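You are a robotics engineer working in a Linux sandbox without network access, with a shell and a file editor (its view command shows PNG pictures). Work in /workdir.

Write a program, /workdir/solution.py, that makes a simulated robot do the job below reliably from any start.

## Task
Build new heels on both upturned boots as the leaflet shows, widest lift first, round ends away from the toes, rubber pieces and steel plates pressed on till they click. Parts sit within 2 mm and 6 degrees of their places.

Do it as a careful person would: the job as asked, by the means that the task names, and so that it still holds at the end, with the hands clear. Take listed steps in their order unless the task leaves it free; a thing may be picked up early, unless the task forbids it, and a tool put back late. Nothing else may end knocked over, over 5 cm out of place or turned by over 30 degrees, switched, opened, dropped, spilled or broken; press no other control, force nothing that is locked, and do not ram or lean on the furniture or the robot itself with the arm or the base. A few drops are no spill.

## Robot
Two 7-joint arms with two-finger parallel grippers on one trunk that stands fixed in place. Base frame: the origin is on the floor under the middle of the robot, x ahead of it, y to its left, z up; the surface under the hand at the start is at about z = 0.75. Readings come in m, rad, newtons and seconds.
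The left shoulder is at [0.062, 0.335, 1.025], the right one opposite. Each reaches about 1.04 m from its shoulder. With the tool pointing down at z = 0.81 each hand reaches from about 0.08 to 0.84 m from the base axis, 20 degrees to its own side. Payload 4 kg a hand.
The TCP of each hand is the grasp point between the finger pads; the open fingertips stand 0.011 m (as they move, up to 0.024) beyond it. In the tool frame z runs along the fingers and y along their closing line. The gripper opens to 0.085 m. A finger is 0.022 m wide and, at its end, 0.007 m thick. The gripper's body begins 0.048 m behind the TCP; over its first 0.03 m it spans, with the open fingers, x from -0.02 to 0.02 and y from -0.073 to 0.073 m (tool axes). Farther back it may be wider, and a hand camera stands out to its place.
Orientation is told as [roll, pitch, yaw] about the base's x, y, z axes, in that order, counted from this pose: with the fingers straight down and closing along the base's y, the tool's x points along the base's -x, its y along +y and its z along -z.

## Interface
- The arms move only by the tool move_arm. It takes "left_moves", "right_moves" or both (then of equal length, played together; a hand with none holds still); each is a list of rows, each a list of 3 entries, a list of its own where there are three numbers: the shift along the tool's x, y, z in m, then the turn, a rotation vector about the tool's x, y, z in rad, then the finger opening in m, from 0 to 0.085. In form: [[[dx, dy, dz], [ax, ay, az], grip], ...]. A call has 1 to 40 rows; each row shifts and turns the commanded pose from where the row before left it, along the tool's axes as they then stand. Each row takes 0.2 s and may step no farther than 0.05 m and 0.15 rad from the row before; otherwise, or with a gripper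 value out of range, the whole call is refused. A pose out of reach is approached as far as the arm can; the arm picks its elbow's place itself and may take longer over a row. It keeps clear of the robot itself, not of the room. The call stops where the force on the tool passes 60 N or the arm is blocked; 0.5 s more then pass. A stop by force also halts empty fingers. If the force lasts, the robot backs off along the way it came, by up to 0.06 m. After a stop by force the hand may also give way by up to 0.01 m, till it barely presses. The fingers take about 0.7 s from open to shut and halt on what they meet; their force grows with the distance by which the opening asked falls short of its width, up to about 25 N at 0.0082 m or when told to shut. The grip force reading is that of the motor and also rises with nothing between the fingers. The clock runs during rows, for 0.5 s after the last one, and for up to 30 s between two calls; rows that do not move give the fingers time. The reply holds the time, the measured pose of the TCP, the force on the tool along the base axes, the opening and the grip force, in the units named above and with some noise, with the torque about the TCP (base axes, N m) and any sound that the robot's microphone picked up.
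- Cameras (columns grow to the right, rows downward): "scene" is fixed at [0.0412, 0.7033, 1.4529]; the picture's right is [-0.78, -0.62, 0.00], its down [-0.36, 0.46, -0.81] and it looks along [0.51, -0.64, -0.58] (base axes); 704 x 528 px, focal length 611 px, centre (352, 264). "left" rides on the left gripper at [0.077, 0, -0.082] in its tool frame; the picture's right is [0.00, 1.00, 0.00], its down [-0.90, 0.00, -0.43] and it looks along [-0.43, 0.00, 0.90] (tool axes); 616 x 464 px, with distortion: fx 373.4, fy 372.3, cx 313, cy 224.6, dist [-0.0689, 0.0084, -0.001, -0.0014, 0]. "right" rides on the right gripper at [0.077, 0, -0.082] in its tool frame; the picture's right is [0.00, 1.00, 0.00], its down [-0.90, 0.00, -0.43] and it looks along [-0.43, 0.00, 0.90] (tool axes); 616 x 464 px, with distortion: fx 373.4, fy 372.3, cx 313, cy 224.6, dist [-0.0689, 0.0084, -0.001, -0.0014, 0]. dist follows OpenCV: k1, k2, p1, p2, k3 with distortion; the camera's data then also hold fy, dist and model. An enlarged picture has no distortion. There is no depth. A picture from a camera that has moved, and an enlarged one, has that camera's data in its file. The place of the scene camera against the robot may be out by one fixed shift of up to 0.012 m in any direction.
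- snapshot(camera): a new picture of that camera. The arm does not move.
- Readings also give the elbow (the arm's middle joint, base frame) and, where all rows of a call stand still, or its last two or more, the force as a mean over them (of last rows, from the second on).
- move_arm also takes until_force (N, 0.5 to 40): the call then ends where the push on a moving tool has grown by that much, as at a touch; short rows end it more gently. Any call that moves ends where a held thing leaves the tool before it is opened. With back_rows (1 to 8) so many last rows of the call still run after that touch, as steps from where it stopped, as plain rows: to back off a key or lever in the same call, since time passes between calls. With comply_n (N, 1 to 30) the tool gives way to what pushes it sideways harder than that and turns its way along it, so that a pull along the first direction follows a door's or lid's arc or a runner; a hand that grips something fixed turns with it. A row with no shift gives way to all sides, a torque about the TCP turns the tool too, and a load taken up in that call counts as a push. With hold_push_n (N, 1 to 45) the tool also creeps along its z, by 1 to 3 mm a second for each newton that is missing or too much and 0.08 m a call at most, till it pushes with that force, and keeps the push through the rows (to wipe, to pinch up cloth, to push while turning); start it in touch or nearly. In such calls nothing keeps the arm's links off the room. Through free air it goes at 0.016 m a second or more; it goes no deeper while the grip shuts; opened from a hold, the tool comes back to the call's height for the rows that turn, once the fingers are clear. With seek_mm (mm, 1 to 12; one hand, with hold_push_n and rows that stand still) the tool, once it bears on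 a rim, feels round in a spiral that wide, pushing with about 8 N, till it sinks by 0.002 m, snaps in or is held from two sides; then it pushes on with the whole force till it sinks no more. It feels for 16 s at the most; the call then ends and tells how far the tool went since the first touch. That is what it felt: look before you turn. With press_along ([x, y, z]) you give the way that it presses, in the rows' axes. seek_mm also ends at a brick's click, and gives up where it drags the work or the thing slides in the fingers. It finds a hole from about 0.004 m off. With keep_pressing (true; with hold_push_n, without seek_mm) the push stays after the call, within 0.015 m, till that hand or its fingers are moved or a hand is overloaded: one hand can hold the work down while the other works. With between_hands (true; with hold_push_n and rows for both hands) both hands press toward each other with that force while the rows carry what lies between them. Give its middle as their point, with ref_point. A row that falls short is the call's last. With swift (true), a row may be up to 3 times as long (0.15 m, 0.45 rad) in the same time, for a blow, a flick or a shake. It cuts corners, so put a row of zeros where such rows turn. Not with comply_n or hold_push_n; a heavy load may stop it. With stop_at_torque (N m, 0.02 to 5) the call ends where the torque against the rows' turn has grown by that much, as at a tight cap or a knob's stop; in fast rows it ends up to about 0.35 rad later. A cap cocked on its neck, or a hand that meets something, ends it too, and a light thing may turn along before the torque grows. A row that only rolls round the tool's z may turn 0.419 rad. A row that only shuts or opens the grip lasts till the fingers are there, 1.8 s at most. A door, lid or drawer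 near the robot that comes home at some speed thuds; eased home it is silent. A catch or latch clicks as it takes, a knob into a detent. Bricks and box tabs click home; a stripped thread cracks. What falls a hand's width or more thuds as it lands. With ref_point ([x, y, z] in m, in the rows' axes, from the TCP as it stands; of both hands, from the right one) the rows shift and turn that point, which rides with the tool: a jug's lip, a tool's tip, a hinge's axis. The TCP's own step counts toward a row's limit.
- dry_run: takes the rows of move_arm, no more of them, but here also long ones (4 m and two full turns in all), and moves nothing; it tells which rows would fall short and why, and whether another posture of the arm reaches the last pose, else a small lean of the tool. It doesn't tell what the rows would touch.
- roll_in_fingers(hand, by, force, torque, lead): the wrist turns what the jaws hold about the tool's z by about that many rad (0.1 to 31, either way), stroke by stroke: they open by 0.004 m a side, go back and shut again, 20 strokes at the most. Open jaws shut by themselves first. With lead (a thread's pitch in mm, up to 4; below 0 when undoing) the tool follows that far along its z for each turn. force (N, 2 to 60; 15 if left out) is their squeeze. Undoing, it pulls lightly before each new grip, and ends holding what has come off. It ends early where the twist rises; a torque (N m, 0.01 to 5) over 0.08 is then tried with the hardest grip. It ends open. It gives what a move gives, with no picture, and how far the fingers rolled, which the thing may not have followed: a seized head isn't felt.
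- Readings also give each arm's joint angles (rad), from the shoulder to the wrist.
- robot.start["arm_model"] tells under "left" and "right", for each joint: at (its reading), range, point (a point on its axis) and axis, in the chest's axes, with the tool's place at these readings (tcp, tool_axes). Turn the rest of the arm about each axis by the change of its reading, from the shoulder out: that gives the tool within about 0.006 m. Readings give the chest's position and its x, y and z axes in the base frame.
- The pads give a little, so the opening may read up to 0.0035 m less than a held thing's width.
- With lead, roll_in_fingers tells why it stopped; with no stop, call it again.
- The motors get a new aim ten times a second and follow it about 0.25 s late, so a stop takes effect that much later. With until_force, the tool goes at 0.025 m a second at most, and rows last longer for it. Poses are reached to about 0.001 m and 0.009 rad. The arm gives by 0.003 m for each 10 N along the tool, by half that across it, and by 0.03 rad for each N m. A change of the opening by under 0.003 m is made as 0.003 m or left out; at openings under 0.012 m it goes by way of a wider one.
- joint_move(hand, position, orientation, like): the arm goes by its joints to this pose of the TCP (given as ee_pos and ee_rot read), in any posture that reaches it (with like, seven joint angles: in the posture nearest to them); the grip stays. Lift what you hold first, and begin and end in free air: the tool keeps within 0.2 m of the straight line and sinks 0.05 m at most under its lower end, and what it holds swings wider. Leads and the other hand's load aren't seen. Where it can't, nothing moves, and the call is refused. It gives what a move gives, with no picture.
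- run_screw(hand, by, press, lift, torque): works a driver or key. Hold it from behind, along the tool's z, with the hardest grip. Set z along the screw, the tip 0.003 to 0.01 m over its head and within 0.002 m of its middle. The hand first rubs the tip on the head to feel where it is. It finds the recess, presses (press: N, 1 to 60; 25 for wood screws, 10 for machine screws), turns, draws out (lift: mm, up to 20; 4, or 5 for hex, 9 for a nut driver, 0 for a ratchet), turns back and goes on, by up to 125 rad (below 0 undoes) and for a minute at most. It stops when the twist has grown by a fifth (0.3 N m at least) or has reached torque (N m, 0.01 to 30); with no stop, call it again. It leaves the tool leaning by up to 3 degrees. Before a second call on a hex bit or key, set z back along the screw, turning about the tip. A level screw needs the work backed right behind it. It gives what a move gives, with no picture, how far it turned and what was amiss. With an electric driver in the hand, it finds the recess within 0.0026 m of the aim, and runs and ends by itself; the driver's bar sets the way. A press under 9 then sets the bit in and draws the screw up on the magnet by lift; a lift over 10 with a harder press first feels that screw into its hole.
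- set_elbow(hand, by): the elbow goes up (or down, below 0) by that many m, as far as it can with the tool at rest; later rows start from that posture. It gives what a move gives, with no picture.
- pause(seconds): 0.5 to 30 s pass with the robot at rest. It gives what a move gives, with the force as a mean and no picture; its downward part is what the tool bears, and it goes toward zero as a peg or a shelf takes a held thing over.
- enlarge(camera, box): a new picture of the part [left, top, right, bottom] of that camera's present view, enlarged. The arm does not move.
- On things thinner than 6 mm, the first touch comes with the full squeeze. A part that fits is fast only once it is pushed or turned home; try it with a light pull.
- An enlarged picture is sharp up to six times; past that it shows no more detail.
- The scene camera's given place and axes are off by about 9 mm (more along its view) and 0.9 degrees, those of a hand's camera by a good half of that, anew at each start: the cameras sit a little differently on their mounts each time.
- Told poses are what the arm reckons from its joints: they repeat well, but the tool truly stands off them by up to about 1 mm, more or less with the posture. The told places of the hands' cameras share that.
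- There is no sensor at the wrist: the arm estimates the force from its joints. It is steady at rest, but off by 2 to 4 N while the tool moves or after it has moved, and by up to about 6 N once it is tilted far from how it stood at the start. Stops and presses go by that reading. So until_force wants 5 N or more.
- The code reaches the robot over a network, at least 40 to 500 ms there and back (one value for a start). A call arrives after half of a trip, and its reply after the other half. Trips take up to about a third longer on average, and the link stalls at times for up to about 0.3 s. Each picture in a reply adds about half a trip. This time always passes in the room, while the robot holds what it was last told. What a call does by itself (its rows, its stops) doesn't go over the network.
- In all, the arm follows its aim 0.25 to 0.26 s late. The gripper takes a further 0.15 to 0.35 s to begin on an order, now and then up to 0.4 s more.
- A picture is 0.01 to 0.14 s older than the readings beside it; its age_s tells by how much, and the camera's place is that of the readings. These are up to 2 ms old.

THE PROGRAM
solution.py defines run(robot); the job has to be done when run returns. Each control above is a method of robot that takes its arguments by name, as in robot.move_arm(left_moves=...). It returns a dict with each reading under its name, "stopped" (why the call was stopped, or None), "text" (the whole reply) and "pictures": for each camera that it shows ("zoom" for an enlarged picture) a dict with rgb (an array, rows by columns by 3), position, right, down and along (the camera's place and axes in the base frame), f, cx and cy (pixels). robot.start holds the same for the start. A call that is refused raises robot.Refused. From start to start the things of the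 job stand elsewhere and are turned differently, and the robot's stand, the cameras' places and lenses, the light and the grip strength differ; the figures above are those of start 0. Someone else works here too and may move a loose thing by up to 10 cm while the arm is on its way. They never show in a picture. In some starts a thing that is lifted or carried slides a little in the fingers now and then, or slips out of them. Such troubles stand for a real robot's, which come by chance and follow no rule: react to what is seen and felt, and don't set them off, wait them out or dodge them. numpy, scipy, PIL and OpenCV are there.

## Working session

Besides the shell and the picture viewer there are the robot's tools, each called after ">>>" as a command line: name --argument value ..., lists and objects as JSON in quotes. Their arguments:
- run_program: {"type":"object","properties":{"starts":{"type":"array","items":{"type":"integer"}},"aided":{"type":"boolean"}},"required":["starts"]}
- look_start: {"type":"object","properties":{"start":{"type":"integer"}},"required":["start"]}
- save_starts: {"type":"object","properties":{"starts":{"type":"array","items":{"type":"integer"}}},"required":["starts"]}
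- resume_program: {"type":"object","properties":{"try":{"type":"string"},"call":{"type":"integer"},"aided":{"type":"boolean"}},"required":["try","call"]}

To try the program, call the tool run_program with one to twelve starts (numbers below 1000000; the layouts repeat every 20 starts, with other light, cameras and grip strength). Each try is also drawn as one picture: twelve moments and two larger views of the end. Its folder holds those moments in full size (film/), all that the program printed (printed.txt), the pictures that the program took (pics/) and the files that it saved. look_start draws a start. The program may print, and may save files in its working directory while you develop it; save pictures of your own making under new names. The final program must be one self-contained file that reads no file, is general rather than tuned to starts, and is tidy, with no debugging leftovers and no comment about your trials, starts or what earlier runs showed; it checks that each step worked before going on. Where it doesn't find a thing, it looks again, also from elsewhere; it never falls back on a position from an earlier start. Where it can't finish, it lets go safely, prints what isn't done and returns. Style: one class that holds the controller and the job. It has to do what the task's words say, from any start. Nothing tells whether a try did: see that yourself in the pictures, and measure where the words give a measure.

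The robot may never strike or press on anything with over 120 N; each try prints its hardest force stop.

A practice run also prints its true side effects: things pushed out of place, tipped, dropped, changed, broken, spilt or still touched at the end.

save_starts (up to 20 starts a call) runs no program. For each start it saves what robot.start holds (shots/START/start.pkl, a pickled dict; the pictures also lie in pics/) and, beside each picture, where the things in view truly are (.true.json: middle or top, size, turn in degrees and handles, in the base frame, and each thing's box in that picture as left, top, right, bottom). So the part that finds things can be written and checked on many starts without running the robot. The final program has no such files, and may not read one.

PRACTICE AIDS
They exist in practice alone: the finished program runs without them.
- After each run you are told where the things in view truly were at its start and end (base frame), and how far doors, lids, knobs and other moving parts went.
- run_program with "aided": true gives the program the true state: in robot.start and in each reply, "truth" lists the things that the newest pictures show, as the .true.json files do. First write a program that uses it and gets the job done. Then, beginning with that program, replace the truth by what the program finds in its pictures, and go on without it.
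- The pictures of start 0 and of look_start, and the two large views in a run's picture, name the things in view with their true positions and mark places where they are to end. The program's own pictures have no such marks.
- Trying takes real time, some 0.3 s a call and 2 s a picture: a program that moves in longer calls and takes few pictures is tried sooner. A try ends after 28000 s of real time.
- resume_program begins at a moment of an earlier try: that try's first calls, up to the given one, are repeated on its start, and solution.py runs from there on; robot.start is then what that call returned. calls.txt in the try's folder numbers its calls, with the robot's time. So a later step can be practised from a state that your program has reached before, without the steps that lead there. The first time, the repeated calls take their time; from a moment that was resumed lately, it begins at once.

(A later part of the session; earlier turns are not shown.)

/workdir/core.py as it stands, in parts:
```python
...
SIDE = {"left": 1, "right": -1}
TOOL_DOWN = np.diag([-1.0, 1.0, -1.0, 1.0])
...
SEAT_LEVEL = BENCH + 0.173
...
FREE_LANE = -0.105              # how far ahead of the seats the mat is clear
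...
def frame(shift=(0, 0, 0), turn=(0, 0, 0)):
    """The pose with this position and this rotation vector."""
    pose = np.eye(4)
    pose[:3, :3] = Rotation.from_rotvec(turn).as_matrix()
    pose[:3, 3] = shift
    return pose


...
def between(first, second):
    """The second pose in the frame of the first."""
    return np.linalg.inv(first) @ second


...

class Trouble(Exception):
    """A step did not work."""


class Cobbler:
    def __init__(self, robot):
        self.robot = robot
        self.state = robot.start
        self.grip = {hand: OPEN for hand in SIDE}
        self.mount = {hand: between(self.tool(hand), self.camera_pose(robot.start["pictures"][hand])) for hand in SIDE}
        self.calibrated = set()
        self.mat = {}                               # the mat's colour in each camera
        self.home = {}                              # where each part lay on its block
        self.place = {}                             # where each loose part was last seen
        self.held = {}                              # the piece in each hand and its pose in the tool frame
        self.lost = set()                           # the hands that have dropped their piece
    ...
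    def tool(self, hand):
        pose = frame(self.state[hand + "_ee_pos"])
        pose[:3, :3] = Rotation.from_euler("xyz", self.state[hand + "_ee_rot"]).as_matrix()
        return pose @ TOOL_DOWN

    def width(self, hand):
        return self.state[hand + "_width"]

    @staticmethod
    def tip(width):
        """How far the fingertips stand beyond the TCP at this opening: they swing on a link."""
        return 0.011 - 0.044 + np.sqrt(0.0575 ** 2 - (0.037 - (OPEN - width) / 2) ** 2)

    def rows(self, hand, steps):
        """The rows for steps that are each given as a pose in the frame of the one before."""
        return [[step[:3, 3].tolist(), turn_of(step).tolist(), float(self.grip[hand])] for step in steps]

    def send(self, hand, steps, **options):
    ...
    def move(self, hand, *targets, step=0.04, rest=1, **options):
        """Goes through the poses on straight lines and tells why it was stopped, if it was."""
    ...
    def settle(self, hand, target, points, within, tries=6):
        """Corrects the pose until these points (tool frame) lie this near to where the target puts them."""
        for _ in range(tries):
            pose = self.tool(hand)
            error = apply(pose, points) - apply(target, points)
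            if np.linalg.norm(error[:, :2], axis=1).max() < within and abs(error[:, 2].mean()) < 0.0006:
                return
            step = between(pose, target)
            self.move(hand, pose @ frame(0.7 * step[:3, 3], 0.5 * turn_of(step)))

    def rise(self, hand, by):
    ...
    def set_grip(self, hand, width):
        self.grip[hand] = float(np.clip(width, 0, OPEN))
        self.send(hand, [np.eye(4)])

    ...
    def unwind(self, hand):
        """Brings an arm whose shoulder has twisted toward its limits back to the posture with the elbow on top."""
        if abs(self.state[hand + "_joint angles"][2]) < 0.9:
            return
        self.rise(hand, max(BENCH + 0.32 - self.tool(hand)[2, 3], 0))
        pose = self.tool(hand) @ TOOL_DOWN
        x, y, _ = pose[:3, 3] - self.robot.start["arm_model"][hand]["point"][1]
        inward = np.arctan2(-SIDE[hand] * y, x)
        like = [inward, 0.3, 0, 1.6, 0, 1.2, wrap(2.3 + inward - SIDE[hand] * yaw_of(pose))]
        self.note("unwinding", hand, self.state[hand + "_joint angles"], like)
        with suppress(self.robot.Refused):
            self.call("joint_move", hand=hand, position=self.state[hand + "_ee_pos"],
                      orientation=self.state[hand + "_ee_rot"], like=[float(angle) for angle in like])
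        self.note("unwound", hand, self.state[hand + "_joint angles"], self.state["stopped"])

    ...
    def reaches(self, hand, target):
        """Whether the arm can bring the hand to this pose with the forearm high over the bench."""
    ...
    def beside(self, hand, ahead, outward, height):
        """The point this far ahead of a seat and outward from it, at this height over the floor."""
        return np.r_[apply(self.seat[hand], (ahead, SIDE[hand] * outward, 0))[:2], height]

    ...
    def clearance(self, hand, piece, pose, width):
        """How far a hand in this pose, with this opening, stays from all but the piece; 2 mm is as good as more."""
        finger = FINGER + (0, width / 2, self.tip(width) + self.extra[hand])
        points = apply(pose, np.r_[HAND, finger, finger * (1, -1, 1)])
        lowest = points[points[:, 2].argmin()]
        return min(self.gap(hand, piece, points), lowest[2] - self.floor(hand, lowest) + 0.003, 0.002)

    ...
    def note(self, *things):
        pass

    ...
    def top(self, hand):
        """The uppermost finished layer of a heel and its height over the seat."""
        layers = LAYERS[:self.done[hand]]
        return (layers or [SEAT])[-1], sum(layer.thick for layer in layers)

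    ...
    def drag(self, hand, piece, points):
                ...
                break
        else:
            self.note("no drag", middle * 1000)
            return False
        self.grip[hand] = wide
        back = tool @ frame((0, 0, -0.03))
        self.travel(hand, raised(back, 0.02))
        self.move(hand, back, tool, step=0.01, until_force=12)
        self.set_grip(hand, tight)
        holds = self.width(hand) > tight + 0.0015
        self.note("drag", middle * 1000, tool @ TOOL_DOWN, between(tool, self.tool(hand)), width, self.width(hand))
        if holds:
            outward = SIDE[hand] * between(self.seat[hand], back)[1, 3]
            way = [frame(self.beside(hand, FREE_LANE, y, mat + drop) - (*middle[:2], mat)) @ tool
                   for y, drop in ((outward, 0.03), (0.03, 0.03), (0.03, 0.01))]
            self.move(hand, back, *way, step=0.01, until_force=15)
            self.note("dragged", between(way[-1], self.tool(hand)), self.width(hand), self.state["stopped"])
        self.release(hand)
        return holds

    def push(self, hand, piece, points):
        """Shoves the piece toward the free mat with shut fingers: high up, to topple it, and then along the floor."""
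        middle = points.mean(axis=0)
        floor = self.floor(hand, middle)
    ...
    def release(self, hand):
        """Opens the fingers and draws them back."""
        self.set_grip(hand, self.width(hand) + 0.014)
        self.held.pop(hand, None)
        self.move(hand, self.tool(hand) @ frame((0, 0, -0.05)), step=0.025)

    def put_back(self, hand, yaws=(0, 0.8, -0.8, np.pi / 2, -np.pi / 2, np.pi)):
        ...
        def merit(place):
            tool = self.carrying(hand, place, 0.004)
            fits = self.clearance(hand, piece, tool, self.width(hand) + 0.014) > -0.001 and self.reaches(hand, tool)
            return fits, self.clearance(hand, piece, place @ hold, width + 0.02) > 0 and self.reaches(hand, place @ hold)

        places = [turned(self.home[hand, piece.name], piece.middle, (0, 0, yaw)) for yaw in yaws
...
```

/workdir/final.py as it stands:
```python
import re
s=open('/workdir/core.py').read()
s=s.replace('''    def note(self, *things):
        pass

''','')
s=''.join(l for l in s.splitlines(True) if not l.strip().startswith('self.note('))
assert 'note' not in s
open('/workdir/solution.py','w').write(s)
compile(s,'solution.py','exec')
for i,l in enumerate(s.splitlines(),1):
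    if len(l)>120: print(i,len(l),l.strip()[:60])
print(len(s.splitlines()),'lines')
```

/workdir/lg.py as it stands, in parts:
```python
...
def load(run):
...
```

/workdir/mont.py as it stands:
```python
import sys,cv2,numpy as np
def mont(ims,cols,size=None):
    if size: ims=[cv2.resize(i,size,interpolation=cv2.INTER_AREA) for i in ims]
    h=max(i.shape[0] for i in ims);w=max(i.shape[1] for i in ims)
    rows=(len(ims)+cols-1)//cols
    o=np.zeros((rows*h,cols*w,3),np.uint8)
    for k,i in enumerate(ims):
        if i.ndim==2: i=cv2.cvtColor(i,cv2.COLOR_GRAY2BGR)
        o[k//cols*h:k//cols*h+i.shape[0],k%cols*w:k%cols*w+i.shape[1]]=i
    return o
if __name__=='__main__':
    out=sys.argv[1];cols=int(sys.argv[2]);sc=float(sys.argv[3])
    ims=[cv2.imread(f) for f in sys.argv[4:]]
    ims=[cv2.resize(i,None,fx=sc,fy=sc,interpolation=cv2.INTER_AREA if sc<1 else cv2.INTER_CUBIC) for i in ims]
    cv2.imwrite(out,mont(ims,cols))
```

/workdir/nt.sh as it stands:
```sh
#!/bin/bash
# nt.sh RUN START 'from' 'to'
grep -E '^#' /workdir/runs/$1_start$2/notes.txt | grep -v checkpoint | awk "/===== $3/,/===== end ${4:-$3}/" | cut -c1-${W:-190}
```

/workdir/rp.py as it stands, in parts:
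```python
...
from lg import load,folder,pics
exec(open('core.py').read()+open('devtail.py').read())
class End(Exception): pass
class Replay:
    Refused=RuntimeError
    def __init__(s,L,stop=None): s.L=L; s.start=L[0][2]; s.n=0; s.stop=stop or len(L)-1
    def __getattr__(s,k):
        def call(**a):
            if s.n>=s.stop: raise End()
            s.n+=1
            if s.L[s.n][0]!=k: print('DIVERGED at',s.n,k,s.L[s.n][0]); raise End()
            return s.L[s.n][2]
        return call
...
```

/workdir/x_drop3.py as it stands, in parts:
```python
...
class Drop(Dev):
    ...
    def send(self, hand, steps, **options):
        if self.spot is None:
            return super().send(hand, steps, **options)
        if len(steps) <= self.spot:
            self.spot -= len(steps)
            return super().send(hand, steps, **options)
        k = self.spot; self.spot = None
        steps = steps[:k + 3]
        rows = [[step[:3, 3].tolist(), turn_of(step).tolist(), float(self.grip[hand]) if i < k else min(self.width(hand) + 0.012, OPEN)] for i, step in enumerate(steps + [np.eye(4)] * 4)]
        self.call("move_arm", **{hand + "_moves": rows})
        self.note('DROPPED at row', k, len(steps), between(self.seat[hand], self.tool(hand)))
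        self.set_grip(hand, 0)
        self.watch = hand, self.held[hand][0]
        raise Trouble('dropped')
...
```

```bash
cd /workdir && W=190 ./nt.sh 022 5406 'right steel' | sed -n 10,50p;  W=190 ./nt.sh 022 5413 'right steel' | sed -n 10,50p
```

```text
#516 pins [0.75 0.91]
#519 DROPPED at row 0 1 <-47.6 -19.2 83.9 | 179.9 0.1 -88.9>
#520 TROUBLE dropped
#526    TRUTH right steel plate ([-35.0, 10.0, 8.0], 21, 21)
#526 search right [520.49 -56.93 765.00] steel plate q0.92 s1.00 c0.91 <525.4 -41.8 764.8 | 17.7 -7.3 111.1> steel plate q0.77 s1.00 c0.90 <524.9 -41.8 765.1 | -0.1 0.3 112.6>
#526 no grasp 0
#529 search right [519.77 -56.84 765.00] steel plate q0.89 s1.00 c0.93 <523.9 -42.6 766.3 | -22.4 -3.6 113.3> steel plate q1.00 s0.62 c0.87 <565.4 78.5 953.7 | 0.2 -1.5 0.1>
#529 no grasp 0
#534 drag [519.77 -56.84 765.00] <508.7 -56.7 784.4 | 0.0 -28.6 0.0> <-1.2 -0.4 -2.7 | 0.2 -0.2 -0.1> 0.0135 0.0120
#539    TRUTH right steel plate ([-33.0, 11.0, 9.0], 14, 19)
#539 search right [520.58 -55.48 765.00] steel plate q0.81 s1.00 c0.81 <529.6 -41.7 764.3 | 14.1 2.9 106.0> steel plate q1.00 s0.66 c0.93 <565.6 78.4 954.2 | 0.6 -1.9 0.1>
#539 no grasp 0
#539 no drag [532.98 -53.55 764.95]
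#542 search right steel plate q1.00 s0.72 c0.92 <565.4 77.7 954.6 | -1.4 -0.9 0.2>
#545 search right [521.87 -55.42 765.00] steel plate q0.92 s1.00 c0.81 <530.8 -41.4 766.5 | -0.6 -0.5 104.8> steel plate q0.92 s1.00 c0.81 <530.6 -41.4 767.5 | -0.2 -0.5 104.9>
#545 no grasp 0
#548 search right steel plate q1.00 s0.72 c0.93 <565.4 78.0 954.3 | -1.4 -0.9 -0.3>
#551 search right [521.68 -55.35 765.00] steel plate q0.91 s1.00 c0.81 <530.7 -41.4 766.6 | -0.8 -0.3 104.8> steel plate q0.91 s1.00 c0.81 <530.5 -41.5 767.6 | -0.5 -0.3 104.9>
#551 no grasp 0
#554 search right steel plate q0.77 s1.00 c0.97 <301.9 204.1 767.2 | -3.1 -0.5 -146.1> steel plate q0.75 s1.00 c0.98 <308.7 -296.8 766.9 | -0.7 0.6 145.6> steel plate q1.00 s0.70 c0.89 <565.
#557 search right [521.45 -55.40 765.00] steel plate q0.91 s1.00 c0.81 <530.3 -41.4 767.0 | -0.2 -0.9 105.0> steel plate q0.91 s1.00 c0.81 <530.2 -41.4 767.9 | 0.2 -0.9 105.0>
#557 no grasp 0
#560 search right steel plate q1.00 s0.72 c0.89 <565.2 77.7 954.6 | -1.1 -1.4 -0.2>
#563 search right
#566 search right steel plate q0.96 s1.00 c0.97 <565.6 77.7 953.0 | 0.2 0.5 -0.1> steel plate q0.96 s1.00 c0.96 <565.6 77.7 952.8 | 0.2 0.6 -0.1> steel plate q0.82 s0.74 c0.72 <490.5 142.5 9
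#569 search right [521.65 -54.97 765.00] steel plate q0.91 s1.00 c0.81 <530.2 -40.7 765.6 | -0.9 -0.1 106.8> steel plate q0.91 s1.00 c0.81 <529.9 -41.0 766.9 | -0.7 0.2 106.8>
#569 no grasp 0
#572 search right steel plate q0.75 s1.00 c0.97 <309.0 -296.1 766.3 | -2.7 2.4 145.3> steel plate q0.97 s0.75 c0.91 <565.4 77.7 954.8 | -1.0 -1.4 -0.4>
#575 search right [521.82 -55.71 765.00] steel plate q0.92 s1.00 c0.91 <531.9 -41.9 767.9 | -2.8 3.0 100.8> steel plate q0.94 s1.00 c0.91 <531.8 -41.8 768.5 | -2.7 2.8 100.8>
#575 no grasp 0
#578 search right steel plate q0.75 s1.00 c0.96 <309.1 -297.2 767.4 | -1.8 -0.6 145.4> steel plate q1.00 s0.70 c0.93 <565.2 77.5 955.1 | -1.4 -1.2 -0.6>
#581 search right steel plate q0.92 s1.00 c0.95 <526.5 -38.1 764.1 | -8.8 3.4 109.6> steel plate q0.79 s1.00 c0.69 <341.1 8.6 765.9 | 5.8 2.8 -145.2>
#581 no grasp 0
#584 search right steel plate q0.98 s0.79 c0.92 <565.3 77.1 955.5 | -1.0 -1.6 -0.3> steel plate q0.90 s0.79 c0.92 <565.2 77.9 956.2 | -2.6 -6.0 -0.1>
#587 search right [521.36 -53.60 765.00] steel plate q0.96 s1.00 c0.92 <529.4 -38.3 765.7 | -10.5 2.9 107.3> steel plate q0.98 s1.00 c0.92 <529.3 -39.0 766.9 | -11.1 3.2 106.9>
#587 no grasp 0
#590 search right steel plate q1.00 s0.79 c0.92 <565.5 77.6 954.6 | -1.4 -1.0 0.1> steel plate q0.90 s0.77 c0.92 <565.6 77.5 953.7 | 4.6 -0.4 0.7>
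#593 search right [521.56 -55.31 765.00] steel plate q0.89 s1.00 c0.81 <530.2 -41.1 764.8 | -0.2 -0.7 105.1> steel plate q0.75 s1.00 c0.92 <374.0 -8.5 948.8 | 4.6 -6.8 -176.5>
#593 no grasp 0
#598 drag [521.56 -55.31 765.00] <504.3 -55.2 783.2 | 0.0 -14.3 0.0> <-0.4 1.5 -2.1 | 0.0 -0.0 -0.4> 0.0075 0.0123
#604    TRUTH right steel plate ([-31.0, 8.0, 9.0], 13, 17)
#625 pins [1.07 1.09]
#628 DROPPED at row 0 1 <-62.7 -2.5 85.1 | -179.8 0.4 -88.6>
#629 TROUBLE dropped
#635 search right steel plate q1.00 s0.83 c0.95 <516.4 26.0 954.2 | -1.2 -2.3 -0.8> steel plate q0.81 s0.79 c0.95 <516.9 26.7 952.8 | 6.4 -4.4 0.7>
#638    TRUTH right steel plate ([-3.0, 10.0, 12.0], -66, 6)
#638 search right
#641 search right steel plate q1.00 s1.00 c0.98 <516.6 25.9 953.6 | -1.3 1.7 -0.6> steel plate q0.98 s1.00 c0.98 <516.7 25.9 953.8 | -1.2 1.4 -0.6> steel plate q0.85 s1.00 c0.98 <515.9 29.5 
#644 search right
#647 search right
#650 search right steel plate q0.76 s0.96 c1.00 <231.8 -253.6 766.6 | -10.5 -4.2 49.2>
#653 search right
#654 unwinding right [1.07 -0.02 0.99 1.88 0.06 0.85 -0.11] [0.07 0.30 0.00 1.60 0.00 1.20 -0.77]
#655 unwound right [1.25 -0.03 1.17 1.88 0.08 0.85 -0.12] None
#658 search right
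#659 unwinding right [1.04 0.65 0.94 1.15 -0.42 1.16 -0.23] [0.47 0.30 0.00 1.60 0.00 1.20 -0.37]
#660 unwound right [0.81 0.56 0.45 1.14 -0.06 1.11 -0.45] None
#663 search right
#666 search right
#669 search right steel plate q0.75 s1.00 c0.94 <216.0 -251.3 766.3 | -5.7 -0.3 177.0>
#670 unwinding right [1.27 0.74 1.13 1.10 -0.25 1.77 -1.85] [0.59 0.30 0.00 1.60 0.00 1.20 -1.83]
#671 unwound right [1.02 0.60 0.50 1.08 0.08 1.75 -2.13] None
#674 search right
#677 search right steel plate q1.00 s1.00 c0.96 <515.9 25.2 955.4 | -0.6 -2.2 -0.5>
#680 search right
#683 search right steel plate q0.75 s1.00 c0.97 <230.1 -351.3 768.8 | 1.4 -4.2 -178.6> steel plate q0.77 s1.00 c0.96 <421.6 -259.5 943.1 | 8.5 -5.7 -5.7>
#686 search right
#689 search right steel plate q0.83 s0.79 c0.93 <225.7 -213.7 766.4 | 3.8 -0.3 -176.6>
#692 search right
#695 search right
#698 search right
#700 ===== end right steel plate 4
```

```bash
cd /workdir && grep -n -i -E "force|stop" runs/022_start5404/calls.txt | grep -v until_force | head; grep -n -B4 -A8 "SEARCH TROUBLE" runs/022_start5404/notes.txt | cut -c1-200; cat sh.py; grep -n -B12 -A3 "fell short" runs/022_start5401/notes.txt | cut -c1-200; tail -5 runs/022_start5406/notes.txt | cut -c1-200
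```

```text
27-#68 search left [412.94 113.74 765.00] wide lift q1.00 s0.76 c0.99 <341.2 -119.9 771.2 | 1.3 0.1 -6.4> wide lift q0.64 s0.66 c0.46 <455.3 15.1 947.0 | -3.2 2.8 -2.1>
28-#71 search left [414.06 115.21 765.00] wide lift q1.00 s1.00 c0.98 <418.9 108.7 781.2 | 19.9 -46.8 3.4> wide lift q0.97 s0.91 c0.98 <341.2 -120.0 770.1 | 1.0 -0.5 -6.2> wide lift q0.63 s1.00 c0.56 
29-#71 no grasp 0
30-#71 no grasp 0
31:#76 SEARCH TROUBLE a piece slipped out of the fingers
32-#79    TRUTH left wide lift ([-70.0, -51.0, 3.0], 167, 0)
33-#79 search left [395.28 76.02 765.00] wide lift q0.90 s0.88 c0.98 <393.8 78.9 763.2 | 1.2 -0.6 -103.5> wide lift q0.98 s0.94 c0.99 <341.0 -120.6 770.3 | 0.8 -0.7 -5.9> wide lift q0.91 s0.88 c0.98 <
34-#80 grasp 0.0000 <393.5 77.0 777.1 | -0.0 -14.3 -13.4>
35-#84    TRUTH left wide lift ([-123.0, -71.0, 3.0], 168, 0)
36-#84 measured left
37-#88 joint left
38-#88 leaning left
39-#91 search left [341.59 56.47 765.00] wide lift q0.88 s1.00 c1.00 <341.7 60.6 766.4 | 3.0 -1.6 -102.1> wide lift q0.86 s1.00 c1.00 <342.1 60.6 767.2 | 0.9 -0.8 -102.3> wide lift q0.81 s1.00 c0.99 <
import sys,numpy as np
from lg import load
L=load(sys.argv[1]); a,b=map(int,sys.argv[2].split(':')); h=sys.argv[3] if len(sys.argv)>3 else 'left'
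for i in range(a,min(b+1,len(L))):
    k,ar,r=L[i]
    if 'left_ee_pos' not in r: print(i,k,ar); continue
    rows=ar.get('left_moves') or ar.get('right_moves') or []
    o={x:y for x,y in ar.items() if 'moves' not in x}
    print(i,k,[x[0] for x in ar if 'moves' in x],len(rows),o,'t%.1f'%r['time_s'],np.round(np.array(r[h+'_ee_pos'])*1000,1),np.round(np.degrees(r[h+'_ee_rot']),1),'w%.4f'%r[h+'_width'],'F',r[h+'_contact_force'],'J',np.round(r[h+'_joint angles'],2),r.get('stopped'),r.get('heard'))
    if len(sys.argv)>4: print('    ',r['text'][:int(sys.argv[4])].replace('\n',' | '))
185-#339 measured left
186-#343 joint left
187-#343 leaning left narrow lift q0.92 s1.00 c0.86 <525.1 88.4 772.6 | -0.6 12.4 175.2> narrow lift q0.92 s1.00 c0.86 <525.1 88.4 772.6 | -0.6 12.4 175.2>
188-#343 located <-41.7 11.7 -168.2 | -0.6 12.4 175.1>
189-#344 grasp 0.0010 <514.1 89.4 786.4 | 0.0 -28.6 -4.7>
190-#350 before grip narrow lift q1.00 s1.00 c0.79 <525.6 88.4 772.1 | -0.6 12.6 175.4> <0.6 -0.1 0.0 | -0.0 0.0 0.2>
191-#351 gripped 0.0531 0.0531 <2.5 -0.2 -17.1 | -0.2 -16.2 179.9>
192-#352 gripped 0.0531 0.0531 <2.5 -0.2 -17.1 | -0.2 -16.2 179.9>
193-#353 tread 0.008098602
194-#356    TRUTH left narrow lift ([-44.0, 0.0, 214.0], 91, 117)
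195-#356 held left narrow lift q0.71 s1.00 c0.86 <536.5 78.5 996.8 | 3.5 -33.5 -5.2> <-13.6 -1.3 1.2 | 5.7 -49.6 173.7> 0.0060
196-#356 below left medium lift q0.93 s0.78 c0.82 <567.5 77.1 935.1 | 0.0 0.0 -0.4> <0.7 0.4 12.3 | 0.0 0.0 -0.5>
197:#357 TROUBLE the left hand did not reach its aim: the arm fell short
198-#365 put back <0.9 -0.3 23.0 | 0.0 -0.1 0.0> <534.6 199.4 793.7 | 0.0 0.1 176.1>
199-#369 checkpoint
200-#369 grasp -0.0020 <557.1 199.0 784.4 | 0.0 0.0 174.1>
#663 search right
#666 search right
#668 ===== end right steel plate 4
#672 unwinding left [0.65 0.39 0.94 1.41 -0.32 1.50 -1.28] [0.04 0.30 0.00 1.60 0.00 1.20 -2.36]
#673 unwound left [-0.27 0.34 -0.44 1.36 0.14 1.46 -1.72] None
```

```bash
cd /workdir && python3 - <<'E'
from lg import load
L=load('022.5404')
for i,(k,a,r) in enumerate(L):
    s=r.get('stopped')
    if s and 'grown' not in s and 'push on' not in s and 'sank' not in s: print(i,k,s[:160])
E
python3 sh.py 022.5406 660:677 right | cut -c1-260; python3 sh.py 022.5404 72:78 left | cut -c1-300
```

```text
76 move_arm stopped in row 1 (left hand): the held thing left the tool; the commanded pose is now the measured one
116 move_arm stopped in row 19 (left hand): the force on the tool changed by as much as was asked; the commanded pose now lies on the row's line, as far along as the tool go
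128 move_arm stopped in row 15 (left hand): the force on the tool changed by as much as was asked; the commanded pose now lies on the row's line, as far along as the tool go
152 move_arm stopped in row 15 (right hand): the force on the tool changed by as much as was asked; the commanded pose now lies on the row's line, as far along as the tool g
164 move_arm stopped in row 15 (right hand): the force on the tool changed by as much as was asked; the commanded pose now lies on the row's line, as far along as the tool g
219 move_arm stopped in row 16 (left hand): the force on the tool changed by as much as was asked; the commanded pose now lies on the row's line, as far along as the tool go
231 move_arm stopped in row 12 (left hand): the force on the tool changed by as much as was asked; the commanded pose now lies on the row's line, as far along as the tool go
261 move_arm stopped in row 12 (right hand): the force on the tool changed by as much as was asked; the commanded pose now lies on the row's line, as far along as the tool g
273 move_arm stopped in row 14 (right hand): the force on the tool changed by as much as was asked; the commanded pose now lies on the row's line, as far along as the tool g
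297 move_arm stopped in row 11 (left hand): the force on the tool changed by as much as was asked; the commanded pose now lies on the row's line, as far along as the tool go
309 move_arm stopped in row 11 (left hand): the force on the tool changed by as much as was asked; the commanded pose now lies on the row's line, as far along as the tool go
336 move_arm stopped in row 11 (right hand): the force on the tool changed by as much as was asked; the commanded pose now lies on the row's line, as far along as the tool g
348 move_arm stopped in row 11 (right hand): the force on the tool changed by as much as was asked; the commanded pose now lies on the row's line, as far along as the tool g
377 move_arm stopped in row 9 (left hand): the force on the tool changed by as much as was asked; the commanded pose now lies on the row's line, as far along as the tool got
389 move_arm stopped in row 10 (left hand): the force on the tool changed by as much as was asked; the commanded pose now lies on the row's line, as far along as the tool go
433 move_arm stopped in row 1 (right hand): the force on the tool passed its limit at 60 N (the readings are from after the stop); the commanded pose is now the measured one
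464 move_arm stopped in row 13 (right hand): the force on the tool changed by as much as was asked; the commanded pose now lies on the row's line, as far along as the tool g
486 move_arm stopped in row 13 (right hand): the force on the tool changed by as much as was asked; the commanded pose now lies on the row's line, as far along as the tool g
527 move_arm stopped in row 13 (right hand): the force on the tool changed by as much as was asked; the commanded pose now lies on the row's line, as far along as the tool g
552 move_arm stopped in row 9 (right hand): the force on the tool changed by as much as was asked; the commanded pose now lies on the row's line, as far along as the tool go
564 move_arm stopped in row 10 (right hand): the force on the tool changed by as much as was asked; the commanded pose now lies on the row's line, as far along as the tool g
589 move_arm stopped in row 6 (left hand): the force on the tool changed by as much as was asked; the commanded pose now lies on the row's line, as far along as the tool got
594 move_arm stopped in row 8 (left hand): the force on the tool changed by as much as was asked; the commanded pose now lies on the row's line, as far along as the tool got
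606 move_arm stopped in row 10 (left hand): the force on the tool changed by as much as was asked; the commanded pose now lies on the row's line, as far along as the tool go
632 move_arm stopped in row 8 (right hand): the force on the tool changed by as much as was asked; the commanded pose now lies on the row's line, as far along as the tool go
637 move_arm stopped in row 9 (right hand): the force on the tool changed by as much as was asked; the commanded pose now lies on the row's line, as far along as the tool go
649 move_arm stopped in row 10 (right hand): the force on the tool changed by as much as was asked; the commanded pose now lies on the row's line, as far along as the tool g
660 snapshot {'camera': 'right'}
661 move_arm ['r'] 8 {} t1388.9 [ 659.2 -120.4 1003.8] [-0.2 23.8 89.9] w0.0000 F [0.0, 1.3, -1.1] J [ 0.53  1.15  0.42  0.13  0.01  2.04 -1.89] None None
662 pause [] 0 {'seconds': 0.5} t1390.3 [ 659.1 -120.3 1003.6] [-0.2 23.8 89.9] w0.0000 F [0.0, 1.2, -1.3] J [ 0.53  1.15  0.42  0.13  0.01  2.04 -1.89] None None
663 snapshot {'camera': 'right'}
664 move_arm ['r'] 6 {} t1395.1 [ 705.6 -217.6 1001.5] [-0.2 24.3 89.9] w0.0000 F [0.6, 1.8, -0.3] J [ 0.37  1.19  0.66  0.03 -0.21  2.04 -1.74] None None
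665 pause [] 0 {'seconds': 0.5} t1396.5 [ 705.5 -217.5 1001.5] [-0.2 24.3 89.9] w0.0000 F [0.7, 1.8, -0.3] J [ 0.37  1.19  0.66  0.03 -0.21  2.04 -1.74] None None
666 snapshot {'camera': 'right'}
667 move_arm ['r'] 1 {} t1399.8 [ 705.5 -217.5 1001.5] [-0.2 24.3 89.9] w0.0399 F [0.7, 1.7, -0.3] J [ 0.37  1.19  0.66  0.03 -0.21  2.04 -1.74] None None
668 move_arm ['r'] 3 {} t1400.9 [ 705.5 -217.5 1001.6] [-0.2 24.3 89.9] w0.0399 F [0.7, 1.7, -0.2] J [ 0.37  1.19  0.66  0.03 -0.21  2.04 -1.74] None None
669 move_arm ['r'] 9 {} t1404.0 [ 703.9 -217.6 1010.3] [-0.5 24.1 89.8] w0.0399 F [1.3, 0.7, -2.0] J [ 0.37  1.18  0.73  0.04 -0.27  2.04 -1.73] None None
670 move_arm ['l'] 1 {} t1405.7 [ 703.9 -217.6 1010.4] [-0.5 24.1 89.8] w0.0399 F [1.2, 0.6, -2.0] J [ 0.37  1.18  0.73  0.04 -0.27  2.04 -1.73] None None
671 move_arm ['l'] 3 {} t1407.2 [ 703.9 -217.6 1010.4] [-0.5 24.1 89.8] w0.0399 F [1.3, 0.7, -1.9] J [ 0.37  1.18  0.73  0.04 -0.27  2.04 -1.73] None None
672 move_arm ['l'] 2 {} t1408.5 [ 703.9 -217.6 1010.4] [-0.5 24.1 89.8] w0.0399 F [1.4, 0.8, -1.9] J [ 0.37  1.18  0.73  0.04 -0.27  2.04 -1.73] None None
673 joint_move [] 0 {'hand': 'left', 'position': [0.4999, 0.3172, 1.0793], 'orientation': [0.001, -0.002, -1.578], 'like': [0.04102006099864251, 0.3, 0.0, 1.6, 0.0, 1.2, -2.364165246180944]} t1413.1 [ 704.  -217.8 1010.4] [-0.5 24.1 89.8] w0.0399 F [0.8, 0.6, 
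674 move_arm ['l'] 4 {} t1414.7 [ 704.  -217.8 1010.4] [-0.5 24.1 89.8] w0.0399 F [0.9, 0.9, -1.4] J [ 0.37  1.18  0.73  0.03 -0.27  2.04 -1.73] None None
675 move_arm ['r'] 1 {} t1416.2 [ 704.  -217.8 1010.4] [-0.5 24.1 89.8] w0.0540 F [0.9, 0.8, -1.3] J [ 0.37  1.18  0.73  0.03 -0.27  2.04 -1.73] None None
676 move_arm ['r'] 3 {} t1417.6 [ 702.2 -218.7 1019.7] [-0.8 24.1 89.9] w0.0540 F [1.5, 1.8, -0.8] J [ 0.37  1.16  0.76  0.04 -0.3   2.04 -1.72] None None
677 move_arm ['r'] 9 {} t1418.7 [ 700.9 -219.4 1028.6] [-1.3 23.8 89.6] w0.0540 F [0.6, 1.8, -0.9] J [ 0.37  1.15  0.76  0.04 -0.3   2.05 -1.72] None None
72 dry_run {'left_moves': [[[0.0, -1.3877787807814457e-17, -1.1102230246251565e-16], [2.0693913475483854e-19, 2.5564840285969754e-17, -2.1998762936305707e-19], 0.04], [[0.006450995056897946, -7.817796916247122e-05, 0.002927723695883344], [-0.22655326582852237, -0.38406718532250816, 1.031759216932935
73 move_arm ['l'] 30 {} t150.3 [388.8 112.7 973.3] [ -0.4 -28.3   0.2] w0.0748 F [-0.4, 0.0, 2.2] J [ 0.22  0.14 -0.71  2.14  0.77  0.72  1.68] None None
74 move_arm ['l'] 5 {'until_force': 20} t157.0 [390.9 114.9 827.5] [  0.  -28.7   0. ] w0.0748 F [0.3, -0.5, 0.7] J [ 0.5   0.53 -0.48  2.36  1.66  0.62  0.69] None None
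75 move_arm ['l'] 7 {'until_force': 12} t159.9 [403.7 113.3 781.9] [  0.  -28.7   0. ] w0.0748 F [-1.0, -1.4, 2.1] J [ 0.49  0.7  -0.46  2.36  1.9   0.69  0.48] None None
76 move_arm ['l'] 1 {} t162.2 [401.1 111.6 784.4] [ -0.2 -28.6  -0.4] w0.0352 F [0.7, -0.3, 2.2] J [ 0.49  0.69 -0.47  2.36  1.9   0.68  0.48] stopped in row 1 (left hand): the held thing left the tool; the commanded pose is now the measured one None
77 move_arm ['l'] 34 {} t170.0 [ 383.4  114.4 1013.2] [  0.   24.3 180. ] w0.0352 F [-2.0, -0.2, 0.2] J [ 0.35  0.06 -0.5   2.02  0.46  0.84 -1.12] None None
78 pause [] 0 {'seconds': 0.5} t171.2 [ 383.5  114.5 1013. ] [  0.   24.2 180. ] w0.0352 F [-2.1, -0.2, 0.2] J [ 0.35  0.06 -0.5   2.02  0.46  0.84 -1.12] None None
```

```bash
cd /workdir && python3 sh.py 022.5404 428:436 right | cut -c1-250; W=200 ./nt.sh 022 5404 'right rubber' | sed -n 10,34p; python3 lg.py 022.5404 432 1
```

```text
428 move_arm ['r'] 2 {} t813.5 [370.1 -96.  780.9] [   0.7    0.  -171. ] w0.0775 F [-2.6, -11.5, 26.0] J [ 0.62  0.62 -0.04  2.04  0.07  0.49 -0.56] None None
429 move_arm ['r'] 2 {} t814.6 [370.2 -96.4 780.7] [   0.3   -0.2 -170.9] w0.0780 F [-3.2, -12.9, 24.7] J [ 0.61  0.62 -0.05  2.04  0.07  0.49 -0.55] None None
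430 move_arm ['r'] 2 {} t815.7 [370. -96. 780.] [   0.5   -0.2 -171. ] w0.0788 F [-3.2, -14.2, 32.8] J [ 0.62  0.62 -0.04  2.04  0.07  0.5  -0.55] None None
431 pause [] 0 {'seconds': 0.5} t816.9 [370.  -95.7 780.1] [   0.6   -0.2 -171. ] w0.0788 F [-2.6, -14.7, 32.6] J [ 0.62  0.62 -0.04  2.03  0.07  0.5  -0.56] None None
432 snapshot {'camera': 'right'}
433 move_arm ['r'] 1 {} t819.0 [ 372.4 -101.3  791.3] [   1.8   -0.8 -171.1] w0.0436 F [-2.6, 0.8, 7.7] J [ 0.62  0.6  -0.03  2.01  0.07  0.56 -0.56] stopped in row 1 (right hand): the force on the tool passed its limit at 60 N (the readings are from
434 move_arm ['r'] 1 {} t819.9 [ 372.5 -102.6  788.4] [   1.4   -0.7 -171.2] w0.0580 F [-1.7, -0.8, 0.4] J [ 0.61  0.6  -0.04  2.02  0.07  0.54 -0.55] None None
435 move_arm ['r'] 3 {} t821.2 [ 371.8 -102.5  828.5] [   1.3   -0.7 -171.2] w0.0580 F [0.1, -1.7, 0.3] J [ 0.61  0.52 -0.04  2.    0.06  0.65 -0.54] None None
436 move_arm ['r'] 31 {} t828.2 [369.7 -94.9 973.4] [ 0.1 -0.1  8.9] w0.0732 F [-0.2, -0.6, 0.8] J [ 0.17  0.33 -0.63  1.78  0.22  1.1   2.43] None None
#404 tread 0.1560235
#406 DROPPED at row 2 5 <-105.3 -72.8 75.3 | -179.9 0.3 -0.0>
#407 TROUBLE dropped
#413    TRUTH right rubber piece ([-106.0, 99.0, 12.0], 98, 165)
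#413 search right [368.30 -90.46 765.00] rubber piece q1.00 s1.00 c1.00 <357.4 -94.1 774.0 | -14.6 0.4 8.7> rubber piece q1.00 s1.00 c1.00 <357.4 -94.1 774.2 | -14.7 0.4 8.7>
#413 grasp -0.0020 <361.4 -95.5 784.8 | 0.0 0.0 98.7>
#417 measured right
#421 joint right
#421 leaning right rubber piece q0.76 s1.00 c0.99 <359.1 -94.2 774.9 | -15.3 2.1 8.6> rubber piece q0.76 s1.00 c0.99 <359.1 -94.2 774.9 | -15.3 2.1 8.6>
#421 located <-109.0 -97.3 -174.1 | -15.3 2.1 7.7>
#421 grasp -0.0020 <370.0 -94.5 778.8 | 0.0 0.0 -170.8>
#432 before grip rubber piece q1.00 s1.00 c0.98 <357.5 -91.9 775.5 | -15.3 2.1 8.3> <-2.3 2.6 0.0 | 0.0 0.0 -0.3>
#433 gripped 0.0436 0.0523 <14.1 -12.1 -16.8 | -13.5 1.2 179.5>
#433 TROUBLE the fingers did not close well on the right rubber piece
#435 grasp -0.0020 <370.0 -94.5 778.8 | 0.0 0.0 9.2>
#439    TRUTH right rubber piece ([-106.0, 103.0, 13.0], 96, 162)
#439 measured right
#443 joint right
#443 leaning right rubber piece q0.73 s1.00 c0.98 <356.7 -98.8 776.0 | -17.9 1.4 5.8>
#443 located <-111.5 -101.8 -173.1 | -17.9 1.4 4.9>
#443 grasp -0.0020 <360.5 -100.7 786.4 | 0.0 0.0 95.8>
#449 before grip rubber piece q0.97 s1.00 c0.94 <359.0 -97.5 776.1 | -18.0 1.6 5.8> <2.4 1.7 0.0 | 0.0 0.0 0.1>
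#450 gripped 0.0568 0.0606 <3.7 0.5 -12.4 | -17.4 1.1 -89.9>
#451 gripped 0.0564 0.0606 <3.6 0.1 -12.7 | -17.5 1.4 -89.9>
#452 tread -0.019163847
```

```bash
cd /workdir && python3 - <<'E'
s=open('core.py').read()
a='''        """Brings an arm whose shoulder has twisted toward its limits back to the posture with the elbow on top."""
'''
assert a in s
s=s.replace(a,'''        """Bends an arm that is stretched out, and brings one with a far twisted shoulder back to elbow on top."""
        if self.state[hand + "_joint angles"][3] < 0.3 and self.tool(hand)[2, 3] > SEAT_LEVEL + 0.05:
            self.move(hand, frame((-0.1, 0, 0)) @ self.tool(hand), until_force=15)
''')
a='''    @staticmethod
    def tip(width):'''
s=s.replace(a,'''    def load(self, hand):
        return np.linalg.norm(self.state[hand + "_contact_force"])

'''+a)
a='''                return
            step = between(pose, target)
'''
assert a in s
s=s.replace(a,'''                return
            if self.load(hand) > 15:
                raise Trouble(f"the {hand} hand meets something")
            step = between(pose, target)
''')
a=s[s.index("        self.set_grip(hand, tight)\n"):s.index("        self.release(hand)\n        return holds")]
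b='''        outward = SIDE[hand] * between(self.seat[hand], back)[1, 3]
        way = [frame(self.beside(hand, FREE_LANE, y, mat + drop) - (*middle[:2], mat)) @ tool
               for y, drop in ((outward, 0.03), (0.03, 0.03), (0.03, 0.01))]
        holds = False
        with suppress(Trouble):
            self.set_grip(hand, tight)
            holds = self.width(hand) > tight + 0.0015
            self.note("drag", middle * 1000, tool @ TOOL_DOWN, between(tool, self.tool(hand)), width, self.width(hand))
            if holds:
                self.move(hand, back, *way, step=0.01, until_force=15)
'''
s=s.replace(a,b)
open('core.py','w').write(s)
E
grep -n "def pick" -A32 core.py | sed -n 10,24p
python3 - <<'E'
import glob,numpy as np
from lg import load
for st in ('021.5300','021.5311','022.5416','022.5412'):
    L=load(st)
    for h in ('left','right'):
        low=[r[h+'_joint angles'][3] for k,a,r in L if 'left_ee_pos' in r]
        # forces in free-air settles: after small moves
        F=[np.linalg.norm(r[h+'_contact_force']) for k,a,r in L if k=='move_arm' and h+'_moves' in a and len(a)==1 and len(a[h+'_moves'])==2]
        print(st,h,round(min(low),2),np.round(np.sort(F)[-5:],1))
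E
```

```text
1026-        self.grip[hand] = min(width + 0.02, OPEN)
1027-        self.misses += 1
1028-        if np.linalg.norm(between(target, self.tool(hand))[:2, 3]) > 0.035:
1029-            self.travel(hand, target @ frame((0, 0, -0.06)))
1030-        if self.move(hand, target @ frame((0, 0, -0.03)), target, step=0.01, until_force=15):
1031-            short = -between(target, self.tool(hand))[2, 3]
1032-            if short > 0.003:
1033-                raise Trouble(f"something is in the way of the fingers at the {hand} {piece.name}")
1034-            target = target @ frame((0, 0, -max(short, 0) - 0.002))
1035-        self.settle(hand, target, [(0, 0, self.tip(width))], 0.001)
1036-        view = self.look(hand)
1037-        fits = self.find(view, piece, pose, 0.01, 0.1, strict=-0.1)
1038-        seen = self.laid_on(view, fits[0], pose) if fits else None
1039-        self.note("before grip", *fits, fits and between(pose, seen))
1040-        if seen is None or np.linalg.norm(between(pose, seen)[:3, 3]) > 0.005:
021.5300 left 1.03 [3.3 3.4 3.4 3.5 4.2]
021.5300 right 1.29 [1.8 1.8 1.8 2.  2.2]
021.5311 left 1.04 [1.9 1.9 2.  2.2 2.9]
021.5311 right 1.29 [2.9 2.9 3.8 4.  4. ]
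022.5416 left 0.86 [1.8 1.9 1.9 2.  2.1]
022.5416 right 0.87 [2.3 2.3 2.4 2.4 2.6]
022.5412 left 0.72 [3.2 3.3 3.4 3.4 3.6]
022.5412 right 0.27 [3.1 3.1 3.2 3.4 5.1]
```

```bash
cd /workdir && cp core.py core_v9.py && python3 - <<'E'
s=open('core.py').read()
a='''class Trouble(Exception):
    """A step did not work."""


'''
assert a in s
s=s.replace(a,'').replace('Trouble','RuntimeError')
s=s.replace('''class Cobbler:
''','''class Cobbler:
    """Controls the robot and does the job. A step that did not work raises RuntimeError and is tried anew."""

''')
a='''            return fits, self.clearance(hand, piece, place @ hold, width + 0.02) > 0 and self.reaches(hand, place @ hold)
'''
assert a in s
s=s.replace(a,'''            anew = place @ hold
            return fits, self.clearance(hand, piece, anew, width + 0.02) > 0 and self.reaches(hand, anew)
''')
open('core.py','w').write(s)
d=open('devtail.py').read()
open('devtail.py','w').write('\nTrouble = RuntimeError\n'+d)
d=open('x_drop3.py').read()
d=d.replace("        if self.spot is None:\n            return super().send","        if hand not in self.held: self.spot = None\n        if self.spot is None:\n            return super().send")
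open('x_drop3.py','w').write(d)
E
python3 final.py; python3 -m pyflakes solution.py 2>&1 | head; grep -n -i -E "start|trial|run[s ]|debug|test" solution.py | grep -E '#|"""' | head -20
```

```text
1311 lines
python3.13: No module named pyflakes
```

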